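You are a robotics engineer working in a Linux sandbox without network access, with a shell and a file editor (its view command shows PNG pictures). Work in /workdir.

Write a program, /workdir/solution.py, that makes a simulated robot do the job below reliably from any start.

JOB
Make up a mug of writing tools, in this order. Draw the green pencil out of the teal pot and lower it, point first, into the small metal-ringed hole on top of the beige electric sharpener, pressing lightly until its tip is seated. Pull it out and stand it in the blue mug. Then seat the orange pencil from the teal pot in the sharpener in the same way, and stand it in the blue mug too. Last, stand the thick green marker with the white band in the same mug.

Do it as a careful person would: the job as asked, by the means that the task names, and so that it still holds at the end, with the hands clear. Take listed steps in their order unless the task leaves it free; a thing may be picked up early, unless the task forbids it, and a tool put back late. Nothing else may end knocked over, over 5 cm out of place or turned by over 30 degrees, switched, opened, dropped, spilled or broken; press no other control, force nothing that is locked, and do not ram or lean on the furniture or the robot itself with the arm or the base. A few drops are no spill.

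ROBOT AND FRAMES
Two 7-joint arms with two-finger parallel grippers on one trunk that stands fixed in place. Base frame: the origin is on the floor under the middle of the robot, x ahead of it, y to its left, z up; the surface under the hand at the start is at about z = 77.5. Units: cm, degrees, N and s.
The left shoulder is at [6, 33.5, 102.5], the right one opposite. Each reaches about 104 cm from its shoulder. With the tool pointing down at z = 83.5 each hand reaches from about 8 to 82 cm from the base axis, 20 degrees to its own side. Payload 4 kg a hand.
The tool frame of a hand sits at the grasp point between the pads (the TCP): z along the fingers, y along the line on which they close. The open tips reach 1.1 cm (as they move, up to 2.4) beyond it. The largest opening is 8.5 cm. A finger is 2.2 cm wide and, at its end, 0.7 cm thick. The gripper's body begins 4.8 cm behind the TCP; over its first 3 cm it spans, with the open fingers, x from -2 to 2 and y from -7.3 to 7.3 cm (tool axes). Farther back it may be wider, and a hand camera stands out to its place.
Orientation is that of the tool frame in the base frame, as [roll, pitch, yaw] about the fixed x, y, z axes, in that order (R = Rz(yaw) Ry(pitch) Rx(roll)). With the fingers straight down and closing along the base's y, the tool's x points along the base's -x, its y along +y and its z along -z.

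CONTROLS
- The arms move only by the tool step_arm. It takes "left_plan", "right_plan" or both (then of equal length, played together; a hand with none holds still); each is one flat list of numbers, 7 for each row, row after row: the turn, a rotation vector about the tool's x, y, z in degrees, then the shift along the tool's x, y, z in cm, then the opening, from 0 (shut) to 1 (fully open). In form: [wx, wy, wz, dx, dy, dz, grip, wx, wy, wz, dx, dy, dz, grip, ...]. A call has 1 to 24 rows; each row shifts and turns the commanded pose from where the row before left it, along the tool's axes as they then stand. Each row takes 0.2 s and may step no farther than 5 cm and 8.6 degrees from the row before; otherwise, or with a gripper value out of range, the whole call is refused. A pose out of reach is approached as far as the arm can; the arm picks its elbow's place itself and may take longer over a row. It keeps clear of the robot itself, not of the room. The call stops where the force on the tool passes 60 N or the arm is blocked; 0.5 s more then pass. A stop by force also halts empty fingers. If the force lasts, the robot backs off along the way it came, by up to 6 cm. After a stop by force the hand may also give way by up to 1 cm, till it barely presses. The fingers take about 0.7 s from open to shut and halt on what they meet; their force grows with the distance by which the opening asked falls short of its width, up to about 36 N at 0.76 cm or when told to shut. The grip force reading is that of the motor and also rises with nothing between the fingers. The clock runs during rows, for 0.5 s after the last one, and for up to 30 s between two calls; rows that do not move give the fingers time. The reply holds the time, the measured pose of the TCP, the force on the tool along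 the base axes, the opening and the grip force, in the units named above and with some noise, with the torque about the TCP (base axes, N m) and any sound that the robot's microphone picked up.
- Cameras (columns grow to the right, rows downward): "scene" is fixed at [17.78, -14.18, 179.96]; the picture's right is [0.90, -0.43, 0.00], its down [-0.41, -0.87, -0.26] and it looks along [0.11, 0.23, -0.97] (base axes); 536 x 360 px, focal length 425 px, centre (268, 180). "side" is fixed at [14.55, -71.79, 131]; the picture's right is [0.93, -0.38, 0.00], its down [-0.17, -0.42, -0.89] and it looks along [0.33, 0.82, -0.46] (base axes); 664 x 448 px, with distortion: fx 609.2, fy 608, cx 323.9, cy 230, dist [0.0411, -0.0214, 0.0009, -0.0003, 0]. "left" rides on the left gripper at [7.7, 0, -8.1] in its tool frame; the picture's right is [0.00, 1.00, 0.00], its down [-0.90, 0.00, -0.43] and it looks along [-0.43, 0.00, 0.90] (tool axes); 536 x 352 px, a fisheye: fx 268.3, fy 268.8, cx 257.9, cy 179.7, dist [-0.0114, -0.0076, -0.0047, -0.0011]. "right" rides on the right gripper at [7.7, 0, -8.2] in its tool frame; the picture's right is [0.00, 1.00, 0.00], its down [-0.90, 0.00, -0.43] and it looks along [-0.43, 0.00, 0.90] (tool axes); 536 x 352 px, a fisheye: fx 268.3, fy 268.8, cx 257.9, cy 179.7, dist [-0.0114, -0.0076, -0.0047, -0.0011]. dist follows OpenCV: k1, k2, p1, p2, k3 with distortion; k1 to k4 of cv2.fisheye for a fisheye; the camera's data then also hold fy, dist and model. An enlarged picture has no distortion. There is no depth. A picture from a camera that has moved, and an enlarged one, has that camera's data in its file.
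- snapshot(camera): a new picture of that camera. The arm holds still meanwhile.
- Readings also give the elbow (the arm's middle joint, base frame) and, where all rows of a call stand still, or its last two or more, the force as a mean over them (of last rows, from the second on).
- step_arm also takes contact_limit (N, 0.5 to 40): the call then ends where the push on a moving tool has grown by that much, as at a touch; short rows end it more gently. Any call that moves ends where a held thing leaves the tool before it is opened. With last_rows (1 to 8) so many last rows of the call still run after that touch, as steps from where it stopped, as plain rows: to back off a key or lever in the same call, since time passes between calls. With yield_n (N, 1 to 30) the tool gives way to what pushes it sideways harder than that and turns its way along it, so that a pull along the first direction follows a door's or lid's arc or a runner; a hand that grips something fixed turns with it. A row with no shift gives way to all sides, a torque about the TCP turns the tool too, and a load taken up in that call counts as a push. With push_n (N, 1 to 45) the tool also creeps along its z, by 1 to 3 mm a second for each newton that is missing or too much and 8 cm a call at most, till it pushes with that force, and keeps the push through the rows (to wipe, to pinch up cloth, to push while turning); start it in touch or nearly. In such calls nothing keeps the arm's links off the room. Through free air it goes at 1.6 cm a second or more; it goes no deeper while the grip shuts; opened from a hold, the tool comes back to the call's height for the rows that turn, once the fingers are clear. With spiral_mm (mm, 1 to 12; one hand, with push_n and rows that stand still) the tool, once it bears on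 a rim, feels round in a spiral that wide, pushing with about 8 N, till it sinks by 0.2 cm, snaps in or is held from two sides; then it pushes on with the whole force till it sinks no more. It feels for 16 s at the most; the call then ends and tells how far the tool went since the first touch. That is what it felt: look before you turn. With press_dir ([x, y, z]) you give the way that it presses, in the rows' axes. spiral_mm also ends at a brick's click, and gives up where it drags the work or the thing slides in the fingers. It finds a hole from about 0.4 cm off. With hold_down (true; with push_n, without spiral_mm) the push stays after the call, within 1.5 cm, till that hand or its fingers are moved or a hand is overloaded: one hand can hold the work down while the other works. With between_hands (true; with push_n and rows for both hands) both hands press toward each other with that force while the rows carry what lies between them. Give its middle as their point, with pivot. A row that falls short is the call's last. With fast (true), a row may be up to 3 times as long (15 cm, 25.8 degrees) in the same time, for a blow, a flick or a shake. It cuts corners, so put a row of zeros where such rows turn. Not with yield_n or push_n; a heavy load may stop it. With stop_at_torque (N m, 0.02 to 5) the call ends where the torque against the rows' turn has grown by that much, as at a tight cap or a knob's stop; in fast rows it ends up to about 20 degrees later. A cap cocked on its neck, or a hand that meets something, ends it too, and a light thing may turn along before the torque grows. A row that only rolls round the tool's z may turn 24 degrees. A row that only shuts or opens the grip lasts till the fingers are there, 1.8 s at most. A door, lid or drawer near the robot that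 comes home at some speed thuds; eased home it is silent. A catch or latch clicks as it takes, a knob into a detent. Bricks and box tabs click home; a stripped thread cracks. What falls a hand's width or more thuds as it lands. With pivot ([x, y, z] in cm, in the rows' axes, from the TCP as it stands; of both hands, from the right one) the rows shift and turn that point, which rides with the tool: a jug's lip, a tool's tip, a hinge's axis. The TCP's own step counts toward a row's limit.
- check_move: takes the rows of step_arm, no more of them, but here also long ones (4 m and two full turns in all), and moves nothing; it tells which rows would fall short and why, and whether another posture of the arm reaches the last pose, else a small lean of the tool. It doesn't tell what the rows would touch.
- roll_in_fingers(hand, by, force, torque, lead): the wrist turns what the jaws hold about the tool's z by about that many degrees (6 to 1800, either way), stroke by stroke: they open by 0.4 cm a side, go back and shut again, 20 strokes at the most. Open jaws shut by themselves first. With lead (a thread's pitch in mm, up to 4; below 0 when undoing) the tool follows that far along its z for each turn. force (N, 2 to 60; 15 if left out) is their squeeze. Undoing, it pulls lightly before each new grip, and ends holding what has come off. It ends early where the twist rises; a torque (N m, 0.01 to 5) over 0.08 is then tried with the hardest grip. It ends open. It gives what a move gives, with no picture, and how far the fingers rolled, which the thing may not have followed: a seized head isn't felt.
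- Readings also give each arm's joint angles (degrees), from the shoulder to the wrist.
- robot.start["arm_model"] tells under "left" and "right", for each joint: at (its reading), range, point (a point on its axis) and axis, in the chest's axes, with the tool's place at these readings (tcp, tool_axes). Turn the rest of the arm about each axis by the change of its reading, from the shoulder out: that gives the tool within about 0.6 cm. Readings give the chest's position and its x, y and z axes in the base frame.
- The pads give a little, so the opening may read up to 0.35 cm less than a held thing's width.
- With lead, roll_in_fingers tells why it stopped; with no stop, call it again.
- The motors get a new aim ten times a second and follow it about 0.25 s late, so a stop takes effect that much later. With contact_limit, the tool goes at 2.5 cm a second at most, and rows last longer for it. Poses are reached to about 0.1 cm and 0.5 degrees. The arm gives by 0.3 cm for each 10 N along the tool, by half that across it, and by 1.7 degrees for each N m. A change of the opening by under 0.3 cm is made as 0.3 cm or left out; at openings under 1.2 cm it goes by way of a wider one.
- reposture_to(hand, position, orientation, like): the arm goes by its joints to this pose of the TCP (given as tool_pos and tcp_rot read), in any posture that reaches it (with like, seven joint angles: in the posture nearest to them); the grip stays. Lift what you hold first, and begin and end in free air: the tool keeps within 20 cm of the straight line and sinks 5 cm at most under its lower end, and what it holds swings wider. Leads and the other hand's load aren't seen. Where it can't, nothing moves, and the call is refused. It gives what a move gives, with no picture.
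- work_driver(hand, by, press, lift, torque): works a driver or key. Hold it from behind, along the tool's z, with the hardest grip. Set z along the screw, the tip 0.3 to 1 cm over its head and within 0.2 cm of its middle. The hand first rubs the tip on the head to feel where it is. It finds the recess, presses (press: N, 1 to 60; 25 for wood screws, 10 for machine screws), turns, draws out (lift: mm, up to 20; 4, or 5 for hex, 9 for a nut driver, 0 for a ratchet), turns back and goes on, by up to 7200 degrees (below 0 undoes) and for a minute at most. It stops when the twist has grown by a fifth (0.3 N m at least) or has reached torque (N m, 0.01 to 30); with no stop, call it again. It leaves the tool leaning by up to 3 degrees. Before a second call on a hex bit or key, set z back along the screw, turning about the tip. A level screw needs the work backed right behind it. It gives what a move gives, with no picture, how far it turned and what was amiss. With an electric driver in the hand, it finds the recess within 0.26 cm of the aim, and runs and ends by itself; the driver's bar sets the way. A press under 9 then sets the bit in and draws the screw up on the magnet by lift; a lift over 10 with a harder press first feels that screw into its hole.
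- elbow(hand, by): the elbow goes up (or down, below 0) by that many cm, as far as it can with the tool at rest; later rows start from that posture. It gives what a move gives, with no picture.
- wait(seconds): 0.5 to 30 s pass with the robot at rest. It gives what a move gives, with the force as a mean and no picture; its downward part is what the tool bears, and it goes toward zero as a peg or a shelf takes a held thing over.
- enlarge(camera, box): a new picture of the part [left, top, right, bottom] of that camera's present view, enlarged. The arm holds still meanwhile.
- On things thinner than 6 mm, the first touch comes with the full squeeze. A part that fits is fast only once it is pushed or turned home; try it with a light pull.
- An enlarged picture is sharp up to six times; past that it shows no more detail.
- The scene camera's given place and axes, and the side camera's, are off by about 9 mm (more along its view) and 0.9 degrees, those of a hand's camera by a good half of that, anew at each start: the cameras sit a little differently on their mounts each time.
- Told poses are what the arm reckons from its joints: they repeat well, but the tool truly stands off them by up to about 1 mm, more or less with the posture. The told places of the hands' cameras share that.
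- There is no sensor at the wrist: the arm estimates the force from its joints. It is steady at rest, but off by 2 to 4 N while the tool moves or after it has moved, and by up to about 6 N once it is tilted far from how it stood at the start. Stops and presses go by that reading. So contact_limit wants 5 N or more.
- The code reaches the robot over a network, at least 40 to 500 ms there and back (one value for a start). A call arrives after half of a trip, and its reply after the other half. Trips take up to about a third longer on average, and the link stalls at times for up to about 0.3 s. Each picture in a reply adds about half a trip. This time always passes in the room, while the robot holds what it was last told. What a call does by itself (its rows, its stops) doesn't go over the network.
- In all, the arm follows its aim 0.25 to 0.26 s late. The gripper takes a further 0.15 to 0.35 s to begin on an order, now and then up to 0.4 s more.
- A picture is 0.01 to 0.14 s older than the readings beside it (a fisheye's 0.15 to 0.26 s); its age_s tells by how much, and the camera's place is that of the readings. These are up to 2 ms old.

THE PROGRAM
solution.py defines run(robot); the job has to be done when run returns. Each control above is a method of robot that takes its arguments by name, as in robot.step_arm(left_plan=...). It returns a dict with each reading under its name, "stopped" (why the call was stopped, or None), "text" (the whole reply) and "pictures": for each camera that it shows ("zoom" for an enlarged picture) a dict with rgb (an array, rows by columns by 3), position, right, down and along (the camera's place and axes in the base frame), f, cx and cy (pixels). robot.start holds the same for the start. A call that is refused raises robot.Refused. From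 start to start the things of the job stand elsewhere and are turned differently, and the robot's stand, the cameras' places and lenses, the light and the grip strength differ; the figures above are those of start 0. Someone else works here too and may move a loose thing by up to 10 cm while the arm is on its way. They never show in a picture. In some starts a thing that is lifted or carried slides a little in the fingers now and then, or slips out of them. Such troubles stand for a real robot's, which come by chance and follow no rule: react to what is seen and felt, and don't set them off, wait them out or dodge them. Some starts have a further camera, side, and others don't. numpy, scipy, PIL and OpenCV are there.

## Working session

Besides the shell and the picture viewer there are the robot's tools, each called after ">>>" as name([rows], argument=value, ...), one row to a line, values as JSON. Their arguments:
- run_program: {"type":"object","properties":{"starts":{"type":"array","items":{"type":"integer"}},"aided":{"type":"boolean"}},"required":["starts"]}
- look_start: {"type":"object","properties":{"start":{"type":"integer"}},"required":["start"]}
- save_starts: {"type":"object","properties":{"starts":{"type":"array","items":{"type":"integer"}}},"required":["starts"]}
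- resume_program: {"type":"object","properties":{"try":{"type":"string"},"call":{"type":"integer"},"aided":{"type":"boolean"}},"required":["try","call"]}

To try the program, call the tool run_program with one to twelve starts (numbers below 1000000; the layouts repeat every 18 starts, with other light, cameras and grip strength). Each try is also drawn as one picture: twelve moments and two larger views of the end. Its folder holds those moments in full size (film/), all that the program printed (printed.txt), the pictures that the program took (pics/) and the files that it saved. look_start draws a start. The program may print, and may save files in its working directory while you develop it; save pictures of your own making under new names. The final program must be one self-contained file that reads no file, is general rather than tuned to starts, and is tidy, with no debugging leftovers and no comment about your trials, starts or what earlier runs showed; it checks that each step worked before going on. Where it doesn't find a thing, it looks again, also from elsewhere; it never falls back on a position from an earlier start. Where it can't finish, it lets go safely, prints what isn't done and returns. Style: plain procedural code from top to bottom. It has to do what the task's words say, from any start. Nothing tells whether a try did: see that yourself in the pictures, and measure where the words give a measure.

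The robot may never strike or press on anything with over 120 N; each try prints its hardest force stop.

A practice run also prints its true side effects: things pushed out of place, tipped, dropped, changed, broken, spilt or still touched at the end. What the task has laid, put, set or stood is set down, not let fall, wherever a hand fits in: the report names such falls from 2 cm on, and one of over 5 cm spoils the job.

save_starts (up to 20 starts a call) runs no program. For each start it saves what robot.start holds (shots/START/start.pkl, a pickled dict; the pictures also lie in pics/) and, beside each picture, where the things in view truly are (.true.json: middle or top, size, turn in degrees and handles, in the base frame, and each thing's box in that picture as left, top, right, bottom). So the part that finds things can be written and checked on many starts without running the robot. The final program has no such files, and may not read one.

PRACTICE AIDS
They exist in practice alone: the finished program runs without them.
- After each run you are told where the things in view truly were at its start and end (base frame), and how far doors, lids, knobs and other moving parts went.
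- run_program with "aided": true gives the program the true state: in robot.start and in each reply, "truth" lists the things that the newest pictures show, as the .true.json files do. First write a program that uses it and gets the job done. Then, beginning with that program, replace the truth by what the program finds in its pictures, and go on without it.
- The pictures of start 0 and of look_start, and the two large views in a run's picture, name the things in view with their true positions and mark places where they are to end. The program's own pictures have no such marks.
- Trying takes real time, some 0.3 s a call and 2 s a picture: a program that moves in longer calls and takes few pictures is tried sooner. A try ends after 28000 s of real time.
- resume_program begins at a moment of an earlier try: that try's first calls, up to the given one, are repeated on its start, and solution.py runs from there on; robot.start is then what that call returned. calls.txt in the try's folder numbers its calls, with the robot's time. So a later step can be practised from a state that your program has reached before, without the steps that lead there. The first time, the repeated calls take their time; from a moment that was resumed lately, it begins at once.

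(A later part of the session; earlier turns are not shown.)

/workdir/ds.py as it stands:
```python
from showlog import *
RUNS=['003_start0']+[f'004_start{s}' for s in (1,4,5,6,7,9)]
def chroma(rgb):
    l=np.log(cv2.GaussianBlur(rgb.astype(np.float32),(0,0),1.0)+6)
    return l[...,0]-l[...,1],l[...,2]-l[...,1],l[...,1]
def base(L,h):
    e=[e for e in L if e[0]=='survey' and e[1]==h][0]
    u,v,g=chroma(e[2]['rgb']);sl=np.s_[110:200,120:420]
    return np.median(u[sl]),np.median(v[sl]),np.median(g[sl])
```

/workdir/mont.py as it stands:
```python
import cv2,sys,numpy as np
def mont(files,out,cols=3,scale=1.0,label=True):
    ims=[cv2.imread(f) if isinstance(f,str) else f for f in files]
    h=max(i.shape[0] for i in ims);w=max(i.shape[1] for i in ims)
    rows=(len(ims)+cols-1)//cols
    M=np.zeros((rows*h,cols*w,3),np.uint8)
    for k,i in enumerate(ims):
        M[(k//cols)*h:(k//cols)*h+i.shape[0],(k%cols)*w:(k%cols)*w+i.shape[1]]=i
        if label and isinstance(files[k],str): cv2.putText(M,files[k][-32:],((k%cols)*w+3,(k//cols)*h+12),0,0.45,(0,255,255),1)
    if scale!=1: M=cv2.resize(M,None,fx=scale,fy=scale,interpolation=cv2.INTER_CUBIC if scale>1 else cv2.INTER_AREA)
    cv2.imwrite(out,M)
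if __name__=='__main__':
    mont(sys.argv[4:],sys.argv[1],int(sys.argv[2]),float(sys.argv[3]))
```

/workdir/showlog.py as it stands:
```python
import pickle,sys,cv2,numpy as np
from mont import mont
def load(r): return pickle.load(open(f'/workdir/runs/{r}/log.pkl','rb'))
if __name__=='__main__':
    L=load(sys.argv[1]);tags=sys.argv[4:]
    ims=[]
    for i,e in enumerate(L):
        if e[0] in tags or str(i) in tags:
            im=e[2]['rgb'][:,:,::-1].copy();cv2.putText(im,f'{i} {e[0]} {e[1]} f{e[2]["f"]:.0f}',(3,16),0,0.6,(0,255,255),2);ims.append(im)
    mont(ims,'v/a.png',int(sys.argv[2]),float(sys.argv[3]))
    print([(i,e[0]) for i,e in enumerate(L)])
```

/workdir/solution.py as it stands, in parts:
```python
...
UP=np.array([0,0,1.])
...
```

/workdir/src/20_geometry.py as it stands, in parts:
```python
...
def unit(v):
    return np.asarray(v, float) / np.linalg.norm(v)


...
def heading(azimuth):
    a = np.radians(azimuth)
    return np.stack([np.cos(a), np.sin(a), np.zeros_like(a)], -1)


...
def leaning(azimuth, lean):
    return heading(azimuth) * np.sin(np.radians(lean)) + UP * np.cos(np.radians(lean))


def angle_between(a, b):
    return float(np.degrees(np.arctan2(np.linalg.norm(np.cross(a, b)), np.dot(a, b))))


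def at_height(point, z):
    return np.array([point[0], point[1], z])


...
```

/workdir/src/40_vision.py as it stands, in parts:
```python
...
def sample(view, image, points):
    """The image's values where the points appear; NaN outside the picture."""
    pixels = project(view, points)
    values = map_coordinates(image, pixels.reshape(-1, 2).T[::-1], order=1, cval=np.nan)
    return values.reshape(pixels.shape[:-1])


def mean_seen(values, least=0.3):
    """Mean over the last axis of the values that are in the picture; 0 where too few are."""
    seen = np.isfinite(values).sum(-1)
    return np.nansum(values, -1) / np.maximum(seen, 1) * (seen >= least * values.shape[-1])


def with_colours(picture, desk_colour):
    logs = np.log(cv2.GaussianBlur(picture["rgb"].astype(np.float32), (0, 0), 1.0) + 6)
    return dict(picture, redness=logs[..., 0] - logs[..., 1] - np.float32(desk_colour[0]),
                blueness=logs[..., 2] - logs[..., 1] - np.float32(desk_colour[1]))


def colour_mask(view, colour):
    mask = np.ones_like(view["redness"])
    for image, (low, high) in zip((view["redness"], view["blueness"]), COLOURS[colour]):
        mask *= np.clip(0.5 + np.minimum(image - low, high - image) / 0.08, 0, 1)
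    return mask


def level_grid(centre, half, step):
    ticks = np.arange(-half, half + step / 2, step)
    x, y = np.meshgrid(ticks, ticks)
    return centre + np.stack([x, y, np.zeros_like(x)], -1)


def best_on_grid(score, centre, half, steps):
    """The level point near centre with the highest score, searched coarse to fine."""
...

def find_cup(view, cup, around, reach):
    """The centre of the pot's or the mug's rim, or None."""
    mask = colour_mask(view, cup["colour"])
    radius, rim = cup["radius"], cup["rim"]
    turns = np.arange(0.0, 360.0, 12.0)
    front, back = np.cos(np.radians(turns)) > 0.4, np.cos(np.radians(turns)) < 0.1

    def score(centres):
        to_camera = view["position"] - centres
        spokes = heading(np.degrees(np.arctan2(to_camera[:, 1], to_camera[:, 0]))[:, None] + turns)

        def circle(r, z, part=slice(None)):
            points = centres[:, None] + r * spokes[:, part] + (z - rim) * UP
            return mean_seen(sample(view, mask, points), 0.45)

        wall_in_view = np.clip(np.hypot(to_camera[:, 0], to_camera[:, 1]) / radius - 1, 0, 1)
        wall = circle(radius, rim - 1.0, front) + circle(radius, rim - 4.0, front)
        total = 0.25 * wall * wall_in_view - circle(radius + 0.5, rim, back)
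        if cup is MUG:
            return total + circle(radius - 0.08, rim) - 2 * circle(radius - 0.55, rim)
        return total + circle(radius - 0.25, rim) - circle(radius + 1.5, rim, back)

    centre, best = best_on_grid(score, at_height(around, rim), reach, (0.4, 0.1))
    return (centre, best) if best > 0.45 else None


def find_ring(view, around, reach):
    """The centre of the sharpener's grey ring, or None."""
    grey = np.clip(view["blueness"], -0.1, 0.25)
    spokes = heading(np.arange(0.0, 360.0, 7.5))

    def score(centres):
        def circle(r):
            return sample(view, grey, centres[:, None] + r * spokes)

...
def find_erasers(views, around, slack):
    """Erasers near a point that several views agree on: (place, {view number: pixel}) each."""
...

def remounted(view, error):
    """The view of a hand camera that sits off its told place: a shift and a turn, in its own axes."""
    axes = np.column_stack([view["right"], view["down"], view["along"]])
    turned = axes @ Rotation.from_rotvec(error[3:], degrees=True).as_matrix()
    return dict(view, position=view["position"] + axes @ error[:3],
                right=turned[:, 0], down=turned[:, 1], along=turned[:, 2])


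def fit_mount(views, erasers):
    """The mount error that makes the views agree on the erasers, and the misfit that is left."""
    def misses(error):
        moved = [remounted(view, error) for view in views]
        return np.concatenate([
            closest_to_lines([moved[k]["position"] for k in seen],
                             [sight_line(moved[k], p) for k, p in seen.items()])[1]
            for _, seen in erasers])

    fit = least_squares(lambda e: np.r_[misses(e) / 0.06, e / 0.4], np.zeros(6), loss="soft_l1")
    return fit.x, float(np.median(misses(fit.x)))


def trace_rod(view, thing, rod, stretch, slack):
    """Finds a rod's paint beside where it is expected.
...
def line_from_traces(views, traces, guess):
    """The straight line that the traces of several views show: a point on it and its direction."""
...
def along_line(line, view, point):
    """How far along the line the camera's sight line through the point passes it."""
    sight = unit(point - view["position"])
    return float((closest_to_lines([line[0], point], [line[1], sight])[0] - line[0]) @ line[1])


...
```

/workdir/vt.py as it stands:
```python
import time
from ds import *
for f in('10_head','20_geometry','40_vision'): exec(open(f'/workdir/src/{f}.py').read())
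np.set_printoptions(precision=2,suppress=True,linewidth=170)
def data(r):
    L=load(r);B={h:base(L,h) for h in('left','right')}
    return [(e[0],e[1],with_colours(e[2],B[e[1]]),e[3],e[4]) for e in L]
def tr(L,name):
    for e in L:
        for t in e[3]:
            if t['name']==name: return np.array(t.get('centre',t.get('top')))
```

```bash
cd /workdir && python3 - <<'E'
s=open('src/40_vision.py').read()
old=s[s.index("def find_cup"):s.index("def find_ring")]
new='''def find_cup(view, cup, around, reach):
    """The centre of the pot's or the mug's rim and how well it fits, or None."""
    paint = colour_mask(view, cup["colour"])
    edge = np.clip((view["blueness"] - 0.11) / 0.2, 0, 1) * (view["redness"] < 0.05)
    radius, rim = cup["radius"], cup["rim"]
    turns = np.arange(0.0, 360.0, 10.0)
    front, back = np.cos(np.radians(turns)) > 0.4, np.cos(np.radians(turns)) < 0.1

    def score(centres):
        to_camera = view["position"] - centres
        spokes = heading(np.degrees(np.arctan2(to_camera[:, 1], to_camera[:, 0]))[:, None] + turns)

        def circle(image, r, below=0.0, part=slice(None)):
            return sample(view, image, centres[:, None] + r * spokes[:, part] - below * UP)

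        wall = sum(mean_seen(circle(paint, radius, below, front)) for below in (0.5, 3.0)) / 2
        outside = mean_seen(circle(paint, radius + 0.6, 0.0, back))
        if cup is POT:
            return mean_seen(circle(paint, radius - 0.25)) + wall / 2 - outside - mean_seen(
                circle(paint, radius + 1.5, 0.0, back))
        lip = np.maximum(circle(edge, radius - 0.05), circle(edge, radius + 0.1))
        inside = np.maximum(circle(edge, radius - 0.35), circle(edge, radius - 0.9))
        return mean_seen(lip - inside, 0.4) + wall / 3 - outside / 2

    centre, best = best_on_grid(score, at_height(around, rim), reach, (0.25, 0.07))
    return (centre, best) if best > 0.45 else None


'''
s=s.replace(old,new)
old=s[s.index("def remounted"):s.index("def fit_mount")]
new='''def remounted(view, error):
    """The view of a hand camera that sits off its told place by a shift and a turn in tool axes."""
    turn = Rotation.from_rotvec(view["tool"] @ error[3:], degrees=True)
    return dict(view, position=view["position"] + view["tool"] @ error[:3],
                **{axis: turn.apply(view[axis]) for axis in ("right", "down", "along")})


'''
s=s.replace(old,new)
open('src/40_vision.py','w').write(s)
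s=open('vt.py').read()
s=s.replace("with_colours(e[2],B[e[1]])","dict(with_colours(e[2],B[e[1]]),tool=e[4][1])")
open('vt.py','w').write(s)
E
cat > t4.py <<'E'
from vt import *
ERR={}
for r in RUNS:
    L=data(r);pot=tr(L,'teal pencil pot');c=at_height(pot,95)
    V=[e[2] for e in L if e[0] in('pot','pre','pre2')][:5]
    er=find_erasers(V,c,0.8);err,m=fit_mount(V,er)
    er=find_erasers([remounted(v,err) for v in V],c,0.2);err,m=fit_mount(V,er);ERR[r]=err
    print('==',r,len(er),err,m)
    L=[(a,h,remounted(v,ERR[r]) if h=='right' else v,t,p) for a,h,v,t,p in L]
    mug=tr(L,'mug blue')
    def show(res,true): return 'None' if res is None else f'{(res[0]-true)[:2]}{res[1]:.2f}'
    t0=time.time()
    print(' survey mug',show(find_cup(L[1][2],MUG,np.array([35,25,0]),25),mug),round(time.time()-t0,1),'false',[show(find_cup(e[2],MUG,np.array([60,0,0]),15),mug) for e in L if e[0] in('surveyback','marker','hole')][:4])
    print(' mug',*[show(find_cup(e[2],MUG,mug+1,5),mug) for e in L if e[0] in('mug','inmug') and 'dist' not in e[2]])
pickle.dump(ERR,open('err.pkl','wb'))
e=[e for e in L if e[0]=='held'][0];print(e[4][1].T@e[2]['along'],e[2]['cx'],e[2]['cy'])
E
python3 t4.py
```

```text
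== 003_start0 5 [-0.1  -0.02  0.62  0.21  0.09 -0.05] 0.014094356055627416
 survey mug [0.31 0.03]0.83 0.9 false ['None', 'None', 'None', 'None']
 mug [-0.09  0.05]1.29 [-0.02  0.09]1.17 [0.11 0.09]1.07 [0.05 0.19]1.12 [0.11 0.23]1.04 [-0.02 -0.02]1.12 [0.11 0.19]0.99 [-0.02  0.19]1.03 [-0.02  0.19]1.09 [-0.09  0.09]1.01 [-0.16  0.12]0.92 [-0.09  0.23]0.93 [-0.16  0.05]1.03 [-0.02  0.19]1.08 [-0.09  0.09]1.00
== 004_start1 5 [ 0.13  0.12  0.19 -0.04  0.12 -0.22] 0.02070685083952388
 survey mug [-0.12 -0.26]0.88 0.7 false ['None', 'None', 'None', 'None']
 mug [-0.09 -0.03]1.11 [-0.09 -0.1 ]1.08 [ 0.18 -0.03]1.10 [-0.02 -0.03]1.20 [-0.02 -0.1 ]1.16 [ 0.11 -0.03]1.07 [ 0.11 -0.06]1.03 [ 0.11 -0.06]0.89 [ 0.11 -0.03]1.04
== 004_start4 5 [ 0.1  -0.04 -0.05 -0.21  0.03 -0.1 ] 0.018791187702572657
 survey mug [-0.6   0.21]0.74 0.7 false ['None', 'None', 'None', 'None']
 mug [ 0.05 -0.14]1.02 [ 0.05 -0.14]0.94 [-0.02 -0.28]0.88 [ 0.12 -0.14]1.15 [ 0.05 -0.1 ]1.12 [ 0.05 -0.28]0.90 [ 0.12 -0.03]0.70 [-0.02  0.04]0.73 [ 0.05 -0.35]0.90
== 004_start5 5 [ 0.15 -0.14 -0.54  0.06 -0.12 -0.04] 0.013568464995420242
 survey mug [ 0.38 -0.29]0.64 0.7 false ['None', 'None', 'None', 'None']
 mug [ 0.05 -0.03]1.14 [-0.02 -0.03]1.03 [ 0.23 -0.1 ]0.92 [ 0.11 -0.06]1.10 [ 0.11 -0.03]1.10 [ 0.16 -0.16]0.87 [ 0.16 -0.03]0.87 [-0.09 -0.03]0.87 [ 0.16 -0.16]0.89
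== 004_start6 5 [ 0.52 -0.04 -0.45 -0.07  0.12  0.05] 0.015090222091547804
 survey mug [ 0.27 -0.63]0.75 0.6 false ['None', 'None', 'None', 'None']
 mug [0.05 0.23]0.98 [0.05 0.23]1.00 [-1.7   3.16]0.94 [-1.77  3.19]1.07 [-1.84  3.05]0.97 [-1.7   3.16]0.96 [-1.7   3.41]0.89 [-1.63  3.34]0.92 [-1.63  3.48]0.96
== 004_start7 5 [ 0.06 -0.16 -0.09 -0.18  0.12  0.06] 0.015682575660740355
 survey mug [-0.05 -0.27]0.58 0.7 false ['None', 'None', 'None', 'None']
 mug [ 0.34 -0.07]1.16 [ 0.3  -0.09]1.03 [ 0.16 -0.16]0.90 [ 0.36 -0.02]1.13 [ 0.3  -0.02]1.02 [ 0.16 -0.09]0.90 [ 0.23 -0.14]0.80 [ 0.3  -0.16]0.85 [ 0.16 -0.2 ]0.89
== 004_start9 5 [-0.83 -0.75  1.24  0.04 -0.02 -0.09] 0.016142138487438812
 survey mug [-0.6   0.66]1.13 0.6 false ['None', 'None', 'None', 'None']
 mug [-0.16  0.12]1.20 [-0.09  0.12]1.20 [-0.27 -0.03]1.07 [-0.02 -0.03]1.21 [-0.09  0.12]1.11 [-0.14 -0.03]1.02 [-0.27 -0.17]0.83 [-0.27 -0.09]0.97 [-0.14 -0.03]1.03
[-0.43 -0.    0.9 ] 270.2 376.9
```

```bash
cd /workdir && cat > t5.py <<'E'
from vt import *
ERR=pickle.load(open('err.pkl','rb'))
def find_standing(views, thing, eraser):
    ups = level_grid(UP, 1.0, 0.04).reshape(-1, 3)
    ups /= np.linalg.norm(ups, axis=1, keepdims=True)
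    points = eraser - ups[:, None] * np.arange(2.5, 7.5, 0.5)[:, None]
    scores = np.mean([mean_seen(sample(view, colour_mask(view, thing["colour"]), points)) for view in views], axis=0)
    up = ups[np.argmax(scores)]
    return (eraser - (thing["length"] - 0.3) * up, up), float(scores.max())
for r in RUNS:
    L=data(r);L=[(a,h,remounted(v,ERR[r]) if h=='right' else v,t,p) for a,h,v,t,p in L]
    pot=tr(L,'teal pencil pot');c=at_height(pot,95)
    VV=[e[2] for e in L if e[0] in('pot','pre','pre2')]
    print('==',r)
    for thing,V,th in((GREEN_PENCIL,VV[:5],-36),(ORANGE_PENCIL,VV[5:],36)):
        er=find_erasers(V,c,0.2)
        res=[find_standing(V,thing,e) for e,_ in er]
        rod,sc=max(res,key=lambda x:x[1])
        T=[(v,trace_rod(v,thing,rod,(9.5,16),(0.6,0.3))) for v in V];T=[t for t in T if t[1] is not None]
        line=line_from_traces(*zip(*T),rod)
        top=rod[0]+rod[1]*17.6
        up=leaning(th,10.2);mid=at_height(pot+heading(th)*3.35,86.75)
        print(thing['name'],np.round([s for _,s in res],2),len(T),'coarse ang',round(angle_between(rod[1],up),2),'fine',round(angle_between(line[1],up),2),'top err',top-(mid+8.8*up),'line',line[0]+line[1]*17.6-(mid+8.8*up),'tip',line[0]-(mid-8.8*up))
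    # held
    hole=at_height(tr(L,'pencil sharpener hole'),87.6)
    idx=[i for i,e in enumerate(L) if e[0]=='held']
    for n,(i,j) in enumerate(zip(idx[::2],idx[1::2])):
        thing=GREEN_PENCIL if n<2 else ORANGE_PENCIL
        R,Lf=L[i][2],L[j][2]
        hs=[e[2] for e in L[j:j+4] if e[0]=='hole']
        rr=find_ring(hs[0],hole,2)[0];rl=find_ring(hs[1],hole,2)[0]
        Lf=dict(Lf,position=Lf['position']+rr-rl)
        guess=(at_height(hole,87.5+(5,1.5)[n%2]),UP)
        T=[trace_rod(v,thing,guess,(-1,11),(1.2,1.0)) for v in (R,Lf)]
        line=line_from_traces((R,Lf),T,guess)
        s=[along_line(line,v,t[0]) for v,t in zip((R,Lf),T)]
        print('  held',n,'at ring',(line[0]+line[1]*(87.5-line[0][2])-rr)[:2],'dir deg',np.degrees(line[1][:2]),'paint starts',np.round(s,2))
E
python3 t5.py
```

```text
== 003_start0
green pencil [0.06 0.31 0.85 0.19 0.08] 4 coarse ang 3.1 fine 0.31 top err [0.05 0.06 0.06] line [0.04 0.05 0.09] tip [0.11 0.1  0.09]
orange pencil [1.   0.17 0.06] 7 coarse ang 1.67 fine 0.43 top err [ 0.12 -0.    0.05] line [ 0.08 -0.06  0.06] tip [0.14 0.05 0.04]
  held 0 at ring [-0.22  0.17] dir deg [ 0.34 -0.71] paint starts [1.53 1.91]
  held 1 at ring [-0.18 -0.07] dir deg [0.6  0.06] paint starts [1.51 1.75]
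  held 2 at ring [-0.27 -0.09] dir deg [ 0.43 -0.23] paint starts [1.66 1.88]
  held 3 at ring [-0.12 -0.06] dir deg [ 0.26 -0.07] paint starts [1.35 1.64]
== 004_start1
green pencil [0.3  0.28 0.84 0.01 0.08] 4 coarse ang 3.11 fine 0.33 top err [-0.03 -0.11 -0.06] line [-0.04 -0.07 -0.03] tip [-0.08 -0.17 -0.03]
orange pencil [0.16 1.   0.   0.08] 5 coarse ang 1.67 fine 0.27 top err [ 0.15 -0.22 -0.06] line [ 0.09 -0.31 -0.04] tip [ 0.12 -0.23 -0.05]
  held 0 at ring [-0.03 -0.02] dir deg [0.38 0.74] paint starts [1.42 1.74]
  held 1 at ring [ 0.21 -0.  ] dir deg [0.11 0.51] paint starts [1.49 1.73]
  held 2 at ring [0.03 0.14] dir deg [0.4  0.21] paint starts [1.18 1.55]
  held 3 at ring [0.04 0.03] dir deg [0.24 0.39] paint starts [1.37 1.73]
== 004_start4
green pencil [0.85 0.32 0.28 0.01 0.07] 4 coarse ang 3.1 fine 0.68 top err [-0.01 -0.03 -0.08] line [-0.04 -0.02 -0.05] tip [-0.03 -0.23 -0.07]
orange pencil [1.   0.2  0.   0.08] 5 coarse ang 1.65 fine 0.5 top err [ 0.05 -0.08 -0.15] line [ 0.02 -0.15 -0.13] tip [ 0.16 -0.21 -0.14]
  held 0 at ring [-0.07  0.12] dir deg [ 0.16 -0.11] paint starts [1.48 1.55]
  held 1 at ring [-0.08  0.01] dir deg [0.15 0.17] paint starts [1.58 1.76]
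  held 2 at ring [0.05 0.1 ] dir deg [ 0.09 -0.24] paint starts [1.63 1.69]
  held 3 at ring [0.05 0.04] dir deg [-0.04  0.1 ] paint starts [1.48 1.61]
== 004_start5
green pencil [0.82 0.27 0.33 0.   0.08] 5 coarse ang 3.37 fine 0.9 top err [-0.02  0.01  0.  ] line [-0.05  0.06  0.06] tip [ 0.04 -0.2   0.02]
orange pencil [1.   0.16 0.01 0.09] 5 coarse ang 2.03 fine 0.58 top err [ 0.09 -0.14  0.02] line [ 0.07 -0.17  0.04] tip [ 0.21 -0.28  0.03]
  held 0 at ring [ 0.02 -0.16] dir deg [0.19 0.69] paint starts [1.59 1.96]
  held 1 at ring [-0.05 -0.01] dir deg [0.21 0.56] paint starts [1.61 1.85]
  held 2 at ring [0.01 0.02] dir deg [-0.07  0.06] paint starts [1.54 2.02]
  held 3 at ring [0.   0.16] dir deg [-0.05 -0.16] paint starts [1.43 1.75]
== 004_start6
green pencil [0.3  0.83 0.32 0.   0.07] 4 coarse ang 3.37 fine 0.09 top err [-0.12  0.09 -0.13] line [-0.14  0.1  -0.09] tip [-0.13  0.12 -0.09]
orange pencil [0.16 1.   0.   0.08] 5 coarse ang 2.03 fine 0.41 top err [-0.05  0.05 -0.15] line [-0.09 -0.08 -0.13] tip [ 0.02 -0.01 -0.15]
  held 0 at ring [-0.03 -0.08] dir deg [0.48 0.81] paint starts [1.47 1.97]
  held 1 at ring [ 0.05 -0.1 ] dir deg [0.41 1.01] paint starts [1.5  1.74]
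  held 2 at ring [0.02 0.02] dir deg [0.36 0.73] paint starts [1.14 1.76]
  held 3 at ring [ 0.1  -0.13] dir deg [-0.29  1.02] paint starts [1.42 1.71]
== 004_start7
green pencil [0.86 0.32 0.3  0.07 0.05] 5 coarse ang 3.1 fine 0.87 top err [ 0.13 -0.04 -0.12] line [ 0.15  0.08 -0.08] tip [ 0.16 -0.19 -0.11]
orange pencil [1.   0.16 0.   0.09] 5 coarse ang 2.03 fine 0.73 top err [ 0.14 -0.11 -0.16] line [ 0.09 -0.19 -0.14] tip [ 0.24 -0.02 -0.18]
  held 0 at ring [-0.15  0.01] dir deg [0.23 0.07] paint starts [1.53 1.84]
  held 1 at ring [-0.13  0.16] dir deg [0.2 0.3] paint starts [1.46 1.68]
  held 2 at ring [-0.09  0.29] dir deg [ 0.11 -0.41] paint starts [1.22 1.68]
  held 3 at ring [-0.04  0.08] dir deg [-0.17  0.11] paint starts [1.37 1.7 ]
== 004_start9
green pencil [0.91 0.28 0.08 0.   0.34] 5 coarse ang 3.1 fine 0.68 top err [-0.07  0.03 -0.02] line [-0.05  0.07 -0.  ] tip [-0.22 -0.05  0.01]
orange pencil [1.   0.2  0.   0.08] 5 coarse ang 1.65 fine 0.26 top err [ 0.   -0.1  -0.03] line [-0.03 -0.17 -0.01] tip [ 0.   -0.09 -0.02]
  held 0 at ring [-0.13  0.02] dir deg [ 0.48 -0.3 ] paint starts [1.46 1.7 ]
  held 1 at ring [-0.18 -0.51] dir deg [0.63 1.13] paint starts [1.36 1.61]
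  held 2 at ring [0.22 0.07] dir deg [-0.28 -0.89] paint starts [1.19 1.38]
  held 3 at ring [0.15 0.01] dir deg [-0.24 -0.17] paint starts [1.22 1.39]
```

```bash
cd /workdir && cat > t6.py <<'E'
from vt import *
ERR=pickle.load(open('err.pkl','rb'))
ims=[]
for r in RUNS:
    L=data(r);L=[(a,h,remounted(v,ERR[r]) if h=='right' else v,t,p) for a,h,v,t,p in L]
    print('==',r)
    hole=at_height(tr(L,'pencil sharpener hole'),87.6)
    idx=[i for i,e in enumerate(L) if e[0]=='held']
    for n,(i,j) in enumerate(zip(idx[::2],idx[1::2])):
        thing=GREEN_PENCIL if n<2 else ORANGE_PENCIL
        R,Lf=L[i][2],L[j][2];P,Q=L[i][4]
        hs=[e[2] for e in L[j:j+4] if e[0]=='hole']
        rr=find_ring(hs[0],hole,2)[0];rl=find_ring(hs[1],hole,2)[0]
        Lf=dict(Lf,position=Lf['position']+rr-rl)
        guess=(at_height(hole,87.5+(5,1.5)[n%2]),UP)
        T=[trace_rod(v,thing,guess,(-1,11),(1.2,1.0)) for v in (R,Lf)]
        line=line_from_traces((R,Lf),T,guess)
        s=[along_line(line,v,t[0]) for v,t in zip((R,Lf),T)]
        tip=line[0]+line[1]*(s[1]-1.7)
        Rc=Rotation.from_matrix(R['tool'])
        print('  held',n,'tip tool',Q.T@(tip-P),'dir',np.degrees(Q.T@line[1]),'ring',rr-hole,'cam axis',np.degrees(Q.T@R['along']), 'tip-ring',tip-rr)
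E
python3 t6.py
```

```text
== 003_start0
  held 0 tip tool [ 7.73  0.1  12.46] dir [-30.32  -0.48 -48.61] ring [0.01 0.07 0.  ] cam axis [-24.54  -0.11  51.77] tip-ring [-0.19  0.11  5.11]
  held 1 tip tool [ 7.79  0.05 12.55] dir [-30.57  -0.32 -48.46] ring [0.04 0.04 0.  ] cam axis [-24.53  -0.13  51.78] tip-ring [-0.17 -0.07  1.45]
  held 2 tip tool [ 7.93  0.07 12.35] dir [-30.38  -0.4  -48.58] ring [-0.    0.05  0.  ] cam axis [-24.57  -0.15  51.76] tip-ring [-0.23 -0.11  5.08]
  held 3 tip tool [ 7.93  0.05 12.5 ] dir [-30.42  -0.18 -48.55] ring [0.03 0.06 0.  ] cam axis [-24.59  -0.18  51.75] tip-ring [-0.11 -0.06  1.34]
== 004_start1
  held 0 tip tool [ 7.97  0.07 12.47] dir [-31.06  -0.39 -48.14] ring [-0.13 -0.1   0.  ] cam axis [-24.51   0.05  51.79] tip-ring [0.   0.05 4.94]
  held 1 tip tool [ 8.03  0.06 12.42] dir [-31.2   -0.17 -48.05] ring [-0.16 -0.13  0.  ] cam axis [-24.5   -0.03  51.79] tip-ring [0.22 0.01 1.43]
  held 2 tip tool [ 7.88  0.03 12.6 ] dir [-30.51  -0.24 -48.5 ] ring [-0.15 -0.11  0.  ] cam axis [-24.54   0.08  51.78] tip-ring [0.06 0.16 4.75]
  held 3 tip tool [ 7.86  0.03 12.52] dir [-30.58  -0.01 -48.45] ring [-0.14 -0.13  0.  ] cam axis [-24.53   0.05  51.78] tip-ring [0.05 0.04 1.43]
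== 004_start4
  held 0 tip tool [ 7.99  0.02 12.47] dir [-30.35  -0.1  -48.6 ] ring [-0.11 -0.22  0.  ] cam axis [-24.52   0.22  51.79] tip-ring [-0.06  0.11  4.75]
  held 1 tip tool [ 7.95  0.02 12.39] dir [-30.55   0.04 -48.47] ring [-0.13 -0.2   0.  ] cam axis [-24.52   0.23  51.79] tip-ring [-0.08  0.02  1.46]
  held 2 tip tool [ 7.97 -0.   12.55] dir [-30.31  -0.03 -48.62] ring [-0.11 -0.22  0.  ] cam axis [-24.55   0.15  51.77] tip-ring [0.06 0.08 4.89]
  held 3 tip tool [ 7.98 -0.01 12.53] dir [-30.42   0.25 -48.55] ring [-0.15 -0.21  0.  ] cam axis [-24.53   0.22  51.78] tip-ring [0.05 0.04 1.31]
== 004_start5
  held 0 tip tool [ 7.85  0.04 12.28] dir [-30.95   0.09 -48.22] ring [-0.07 -0.13  0.  ] cam axis [-24.75  -0.12  51.67] tip-ring [ 0.04 -0.1   5.17]
  held 1 tip tool [ 7.96  0.04 12.38] dir [-31.19   0.27 -48.06] ring [-0.11 -0.1   0.  ] cam axis [-24.7   -0.08  51.7 ] tip-ring [-0.04  0.01  1.56]
  held 2 tip tool [ 7.74  0.03 12.36] dir [-30.29   0.26 -48.63] ring [-0.09 -0.09  0.  ] cam axis [-24.73  -0.06  51.68] tip-ring [0.   0.03 5.22]
  held 3 tip tool [ 7.87 -0.   12.45] dir [-30.48   0.38 -48.51] ring [-0.09 -0.13  0.  ] cam axis [-24.68  -0.11  51.71] tip-ring [0.   0.16 1.45]
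== 004_start6
  held 0 tip tool [ 7.6   0.11 12.39] dir [-30.9    0.07 -48.25] ring [-0.14  0.09  0.  ] cam axis [-24.54  -0.01  51.77] tip-ring [ 0.02 -0.01  5.17]
  held 1 tip tool [ 7.76  0.08 12.42] dir [-31.02   0.24 -48.17] ring [-0.17  0.02  0.  ] cam axis [-24.55  -0.02  51.77] tip-ring [ 0.06 -0.07  1.44]
  held 2 tip tool [ 7.69  0.02 12.54] dir [-30.71   0.31 -48.37] ring [-0.11  0.06  0.  ] cam axis [-24.58  -0.01  51.76] tip-ring [0.05 0.08 4.96]
  held 3 tip tool [ 7.84  0.02 12.62] dir [-30.81   0.51 -48.3 ] ring [-0.14  0.01  0.  ] cam axis [-24.56  -0.08  51.76] tip-ring [ 0.09 -0.1   1.41]
== 004_start7
  held 0 tip tool [ 7.88 -0.12 12.52] dir [-30.51   0.01 -48.5 ] ring [ 0.12 -0.27  0.  ] cam axis [-24.61   0.03  51.74] tip-ring [-0.13  0.01  5.04]
  held 1 tip tool [ 7.94 -0.13 12.52] dir [-30.66   0.15 -48.4 ] ring [ 0.1  -0.29  0.  ] cam axis [-24.6    0.01  51.75] tip-ring [-0.13  0.17  1.38]
  held 2 tip tool [ 7.88 -0.15 12.46] dir [-30.11   0.13 -48.75] ring [ 0.11 -0.28  0.  ] cam axis [-24.62   0.03  51.73] tip-ring [-0.08  0.25  4.87]
  held 3 tip tool [ 7.95 -0.19 12.43] dir [-30.2    0.2  -48.69] ring [ 0.11 -0.32  0.  ] cam axis [-24.62   0.11  51.73] tip-ring [-0.05  0.08  1.4 ]
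== 004_start9
  held 0 tip tool [ 7.94  0.12 12.56] dir [-30.34  -0.74 -48.6 ] ring [-0.09  0.12  0.  ] cam axis [-24.65  -0.04  51.72] tip-ring [-0.08 -0.01  4.9 ]
  held 1 tip tool [ 8.17 -0.04 12.43] dir [-31.45  -0.15 -47.89] ring [-0.07  0.12  0.  ] cam axis [-24.65  -0.03  51.72] tip-ring [-0.16 -0.49  1.32]
  held 2 tip tool [ 7.85 -0.03 12.9 ] dir [-29.76  -0.12 -48.96] ring [-0.1   0.13  0.  ] cam axis [-24.67  -0.02  51.71] tip-ring [ 0.19 -0.    4.58]
  held 3 tip tool [ 7.87 -0.08 12.87] dir [-29.88   0.04 -48.89] ring [-0.08  0.09  0.  ] cam axis [-24.63  -0.02  51.73] tip-ring [0.15 0.01 1.09]
```

```bash
cd /workdir && python3 showlog.py 004_start9 4 0.8 10 11 12 16 17 21 22 20 | cut -c1-100; python3 - <<'E'
from vt import *
L=data('004_start9')
for i in (10,11,16,21,22):
    v=L[i][2];P,Q=L[i][4]
    Qc=None
    rod=(P+Q@[7.9,0,12.5],Q@unit([-0.53,0,-0.848]))
    t=trace_rod(v,GREEN_PENCIL,rod,(-1,11),(1.2,1.0))
    print(i,L[i][0],[Q.T@(p-P) for p in t])
E
```

```text
[(0, 'survey'), (1, 'survey'), (2, 'survey'), (3, 'surveyback'), (4, 'pot'), (5, 'pot'), (6, 'pot'),
10 lifted [array([ 8.01,  0.97, 12.67]), array([2.12, 0.81, 3.26])]
11 held [array([ 8.06,  1.  , 12.75]), array([2.12, 0.83, 3.26])]
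16 held [array([ 8.33,  0.86, 13.18]), array([2.13, 0.79, 3.25])]
21 seated [array([ 8.33,  0.87, 13.18]), array([2.13, 0.81, 3.26])]
22 out [array([ 8.33,  0.88, 13.18]), array([2.12, 0.8 , 3.26])]
```

View /workdir/v/a.png

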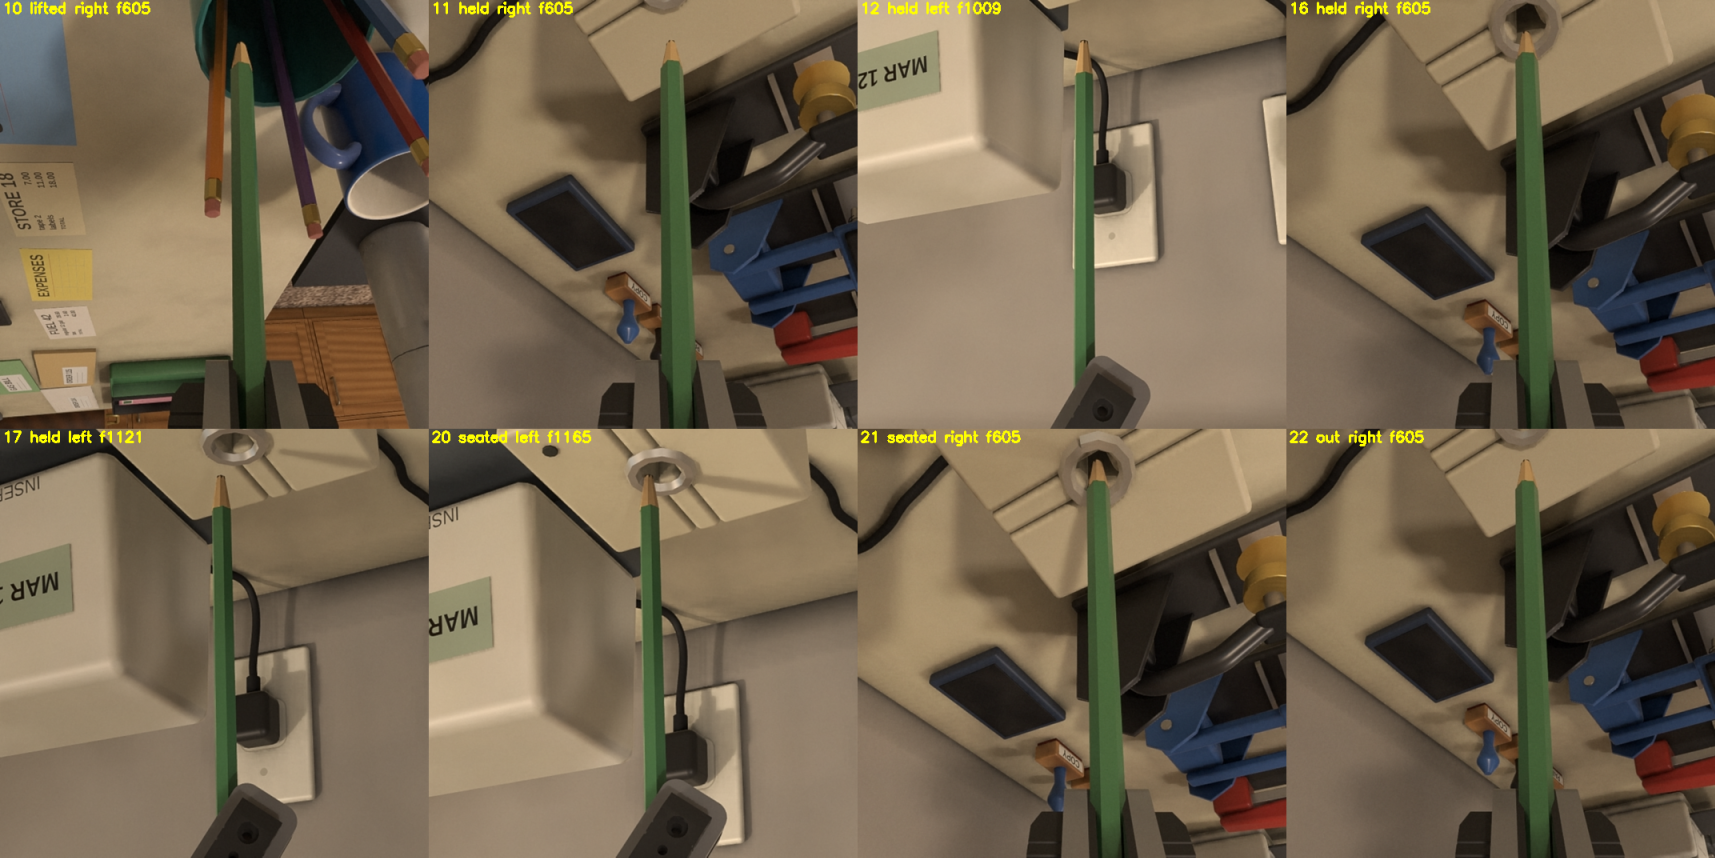

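```bash
cd /workdir && python3 - <<'E'
from vt import *
ERR=pickle.load(open('err.pkl','rb'))
for r in RUNS:
    L=data(r);print('==',r);n=-1
    for i,e in enumerate(L):
        if e[0]=='lifted': n+=1;print('\n',end='')
        if e[0]=='mlifted': n=2;print()
        if e[1]=='right' and e[0] in('lifted','held','out','mug','mlifted','mheld') and n>=0:
            v=remounted(e[2],ERR[r]);P,Q=e[4]
            if n<2: rod=(P+Q@[7.9,0,12.5],Q@unit([-0.53,0,-0.848]));th=(GREEN_PENCIL,ORANGE_PENCIL)[n]
            else: rod=(P+Q@[10.1,0,7.4],Q@unit([-1,0,-1]));th=MARKER
            t=trace_rod(v,th,rod,(-1.5,6),(1.2,1.0))
            print(e[0],'None' if t is None else f'{(t[0]-rod[0])@rod[1]:.1f},{(Q.T@(t[0]-P))[1]:.2f}',end=' | ')
    print()
E
grep -n -B6 -A3 "^tip \[24.509" runs/004_start1/printed.txt | cut -c1-330
```

```text
== 003_start0

lifted 1.6,0.08 | held 1.6,0.09 | held 1.6,0.03 | out 1.6,0.06 | mug 1.5,0.09 | mug 0.9,0.08 | 
lifted 1.4,0.02 | held 1.4,0.03 | held 1.4,0.02 | out 1.4,0.04 | mug 1.4,0.06 | mug 1.3,0.07 | 
mlifted None | mheld None | mug None | mug 3.5,-0.31 | 
== 004_start1

lifted 1.2,0.11 | held 1.3,0.06 | held 1.2,0.04 | out 1.3,0.05 | mug 1.2,0.16 | mug 1.2,0.09 | 
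lifted 1.3,0.07 | held 1.3,-0.00 | held 1.4,0.02 | out 1.4,0.01 | mug 1.3,0.10 | mug 1.3,0.09 | 
mlifted 3.4,0.09 | mheld 3.2,-0.02 | mug None | mug 3.2,0.11 | 
== 004_start4

lifted 1.5,0.04 | held 1.5,0.02 | held 1.5,0.01 | out 1.4,0.01 | mug 1.4,0.01 | mug 1.4,0.01 | 
lifted 1.5,-0.02 | held 1.5,-0.03 | held 1.4,-0.01 | out 1.5,-0.04 | mug 1.5,-0.02 | mug 2.7,-0.05 | 
mlifted 3.4,-0.12 | mheld 3.2,-0.08 | mug None | mug 3.2,-0.12 | 
== 004_start5

lifted 1.3,0.03 | held 1.4,0.05 | held 1.4,0.04 | out 1.4,0.04 | mug 1.4,0.09 | mug 1.4,0.14 | 
lifted 1.5,-0.01 | held 1.6,0.03 | held 1.5,0.01 | out 1.5,-0.00 | mug 1.4,0.07 | mug 1.5,0.05 | 
mlifted None | mheld None | mug None | mug 3.4,-0.03 | 
== 004_start6

lifted 1.8,0.09 | held 1.7,0.12 | held 1.7,0.08 | out 1.7,0.12 | mug None | mug None | 
lifted 1.5,0.00 | held 1.4,0.03 | held 1.5,0.02 | out 1.5,0.06 | mug None | mug None | 
mlifted 3.1,-0.02 | mheld 3.0,0.06 | mug 3.1,0.04 | mug 3.2,0.05 | 
== 004_start7

lifted 1.3,-0.08 | held 1.4,-0.12 | held 1.4,-0.13 | out 1.4,-0.12 | mug 1.3,-0.10 | mug 1.2,-0.08 | 
lifted 1.2,-0.18 | held 1.3,-0.16 | held 1.3,-0.20 | out 1.3,-0.18 | mug 1.2,-0.12 | mug 1.3,-0.08 | 
mlifted 3.4,-0.04 | mheld 3.2,-0.19 | mug None | mug 3.2,-0.16 | 
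== 004_start9

lifted 1.5,0.08 | held 1.4,0.10 | held 1.0,-0.03 | out 0.9,-0.01 | mug 0.8,0.05 | mug 0.9,0.07 | 
lifted 1.6,0.01 | held 1.5,-0.06 | held 1.5,-0.10 | out 1.5,-0.11 | mug 1.4,0.05 | mug 1.5,0.06 | 
mlifted None | mheld None | mug None | mug None | 
48-  at right [59.96, -2.95, 112.78] [-179.9, 32.1, -119.8] [21.1, 23.8, 3.6, 69.8, -25.0, 63.6, -131.3] [-1.9, -1.5, -0.1] 0.71 93.5 []
49-  at right [30.19, 17.85, 112.24] [168.8, 25.5, -85.7] [45.4, 25.7, -9.2, 66.2, -21.7, 77.4, -133.6] [0.1, -0.4, 0.1] 0.71 96.7 []
50-mug now [23.6 12.3 78.2] [0. 0. 0.]
51-  at right [28.65, 16.53, 103.44] [169.1, 25.5, -85.5] [44.6, 25.1, -10.1, 83.6, -23.6, 61.7, -126.8] [-0.8, -1.1, -0.3] 0.71 99.7 []
52-  at right [27.1, 15.18, 93.66] [168.9, 25.6, -85.6] [42.1, 29.2, -13.9, 97.5, -26.4, 45.0, -119.2] [1.0, -2.0, -0.3] 0.69 103.2 []
53-  at right [26.83, 15.04, 92.12] [168.8, 25.6, -85.1] [41.9, 30.4, -14.3, 99.0, -27.0, 42.8, -117.5] [0.4, 0.0, -0.9] 0.69 107.2 []
54:tip [24.50943941 12.99784704 77.66652833] force [0.54, -0.01, -0.94]
55-  at right [26.83, 15.04, 92.14] [168.8, 25.6, -85.0] [41.9, 30.4, -14.3, 99.0, -27.0, 42.8, -117.5] [0.7, -0.2, -1.0] 0.69 109.3 []
56-  at right [26.81, 15.02, 92.15] [168.8, 25.6, -85.1] [41.9, 30.3, -14.3, 99.0, -27.0, 42.9, -117.5] [0.4, -0.1, -1.1] 2.6 110.8 []
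57-  at right [29.22, 15.14, 104.6] [168.9, 25.6, -85.1] [42.0, 23.9, -11.2, 83.3, -23.4, 64.0, -125.7] [-1.1, -0.3, -0.4] 2.6 113.2 []
```

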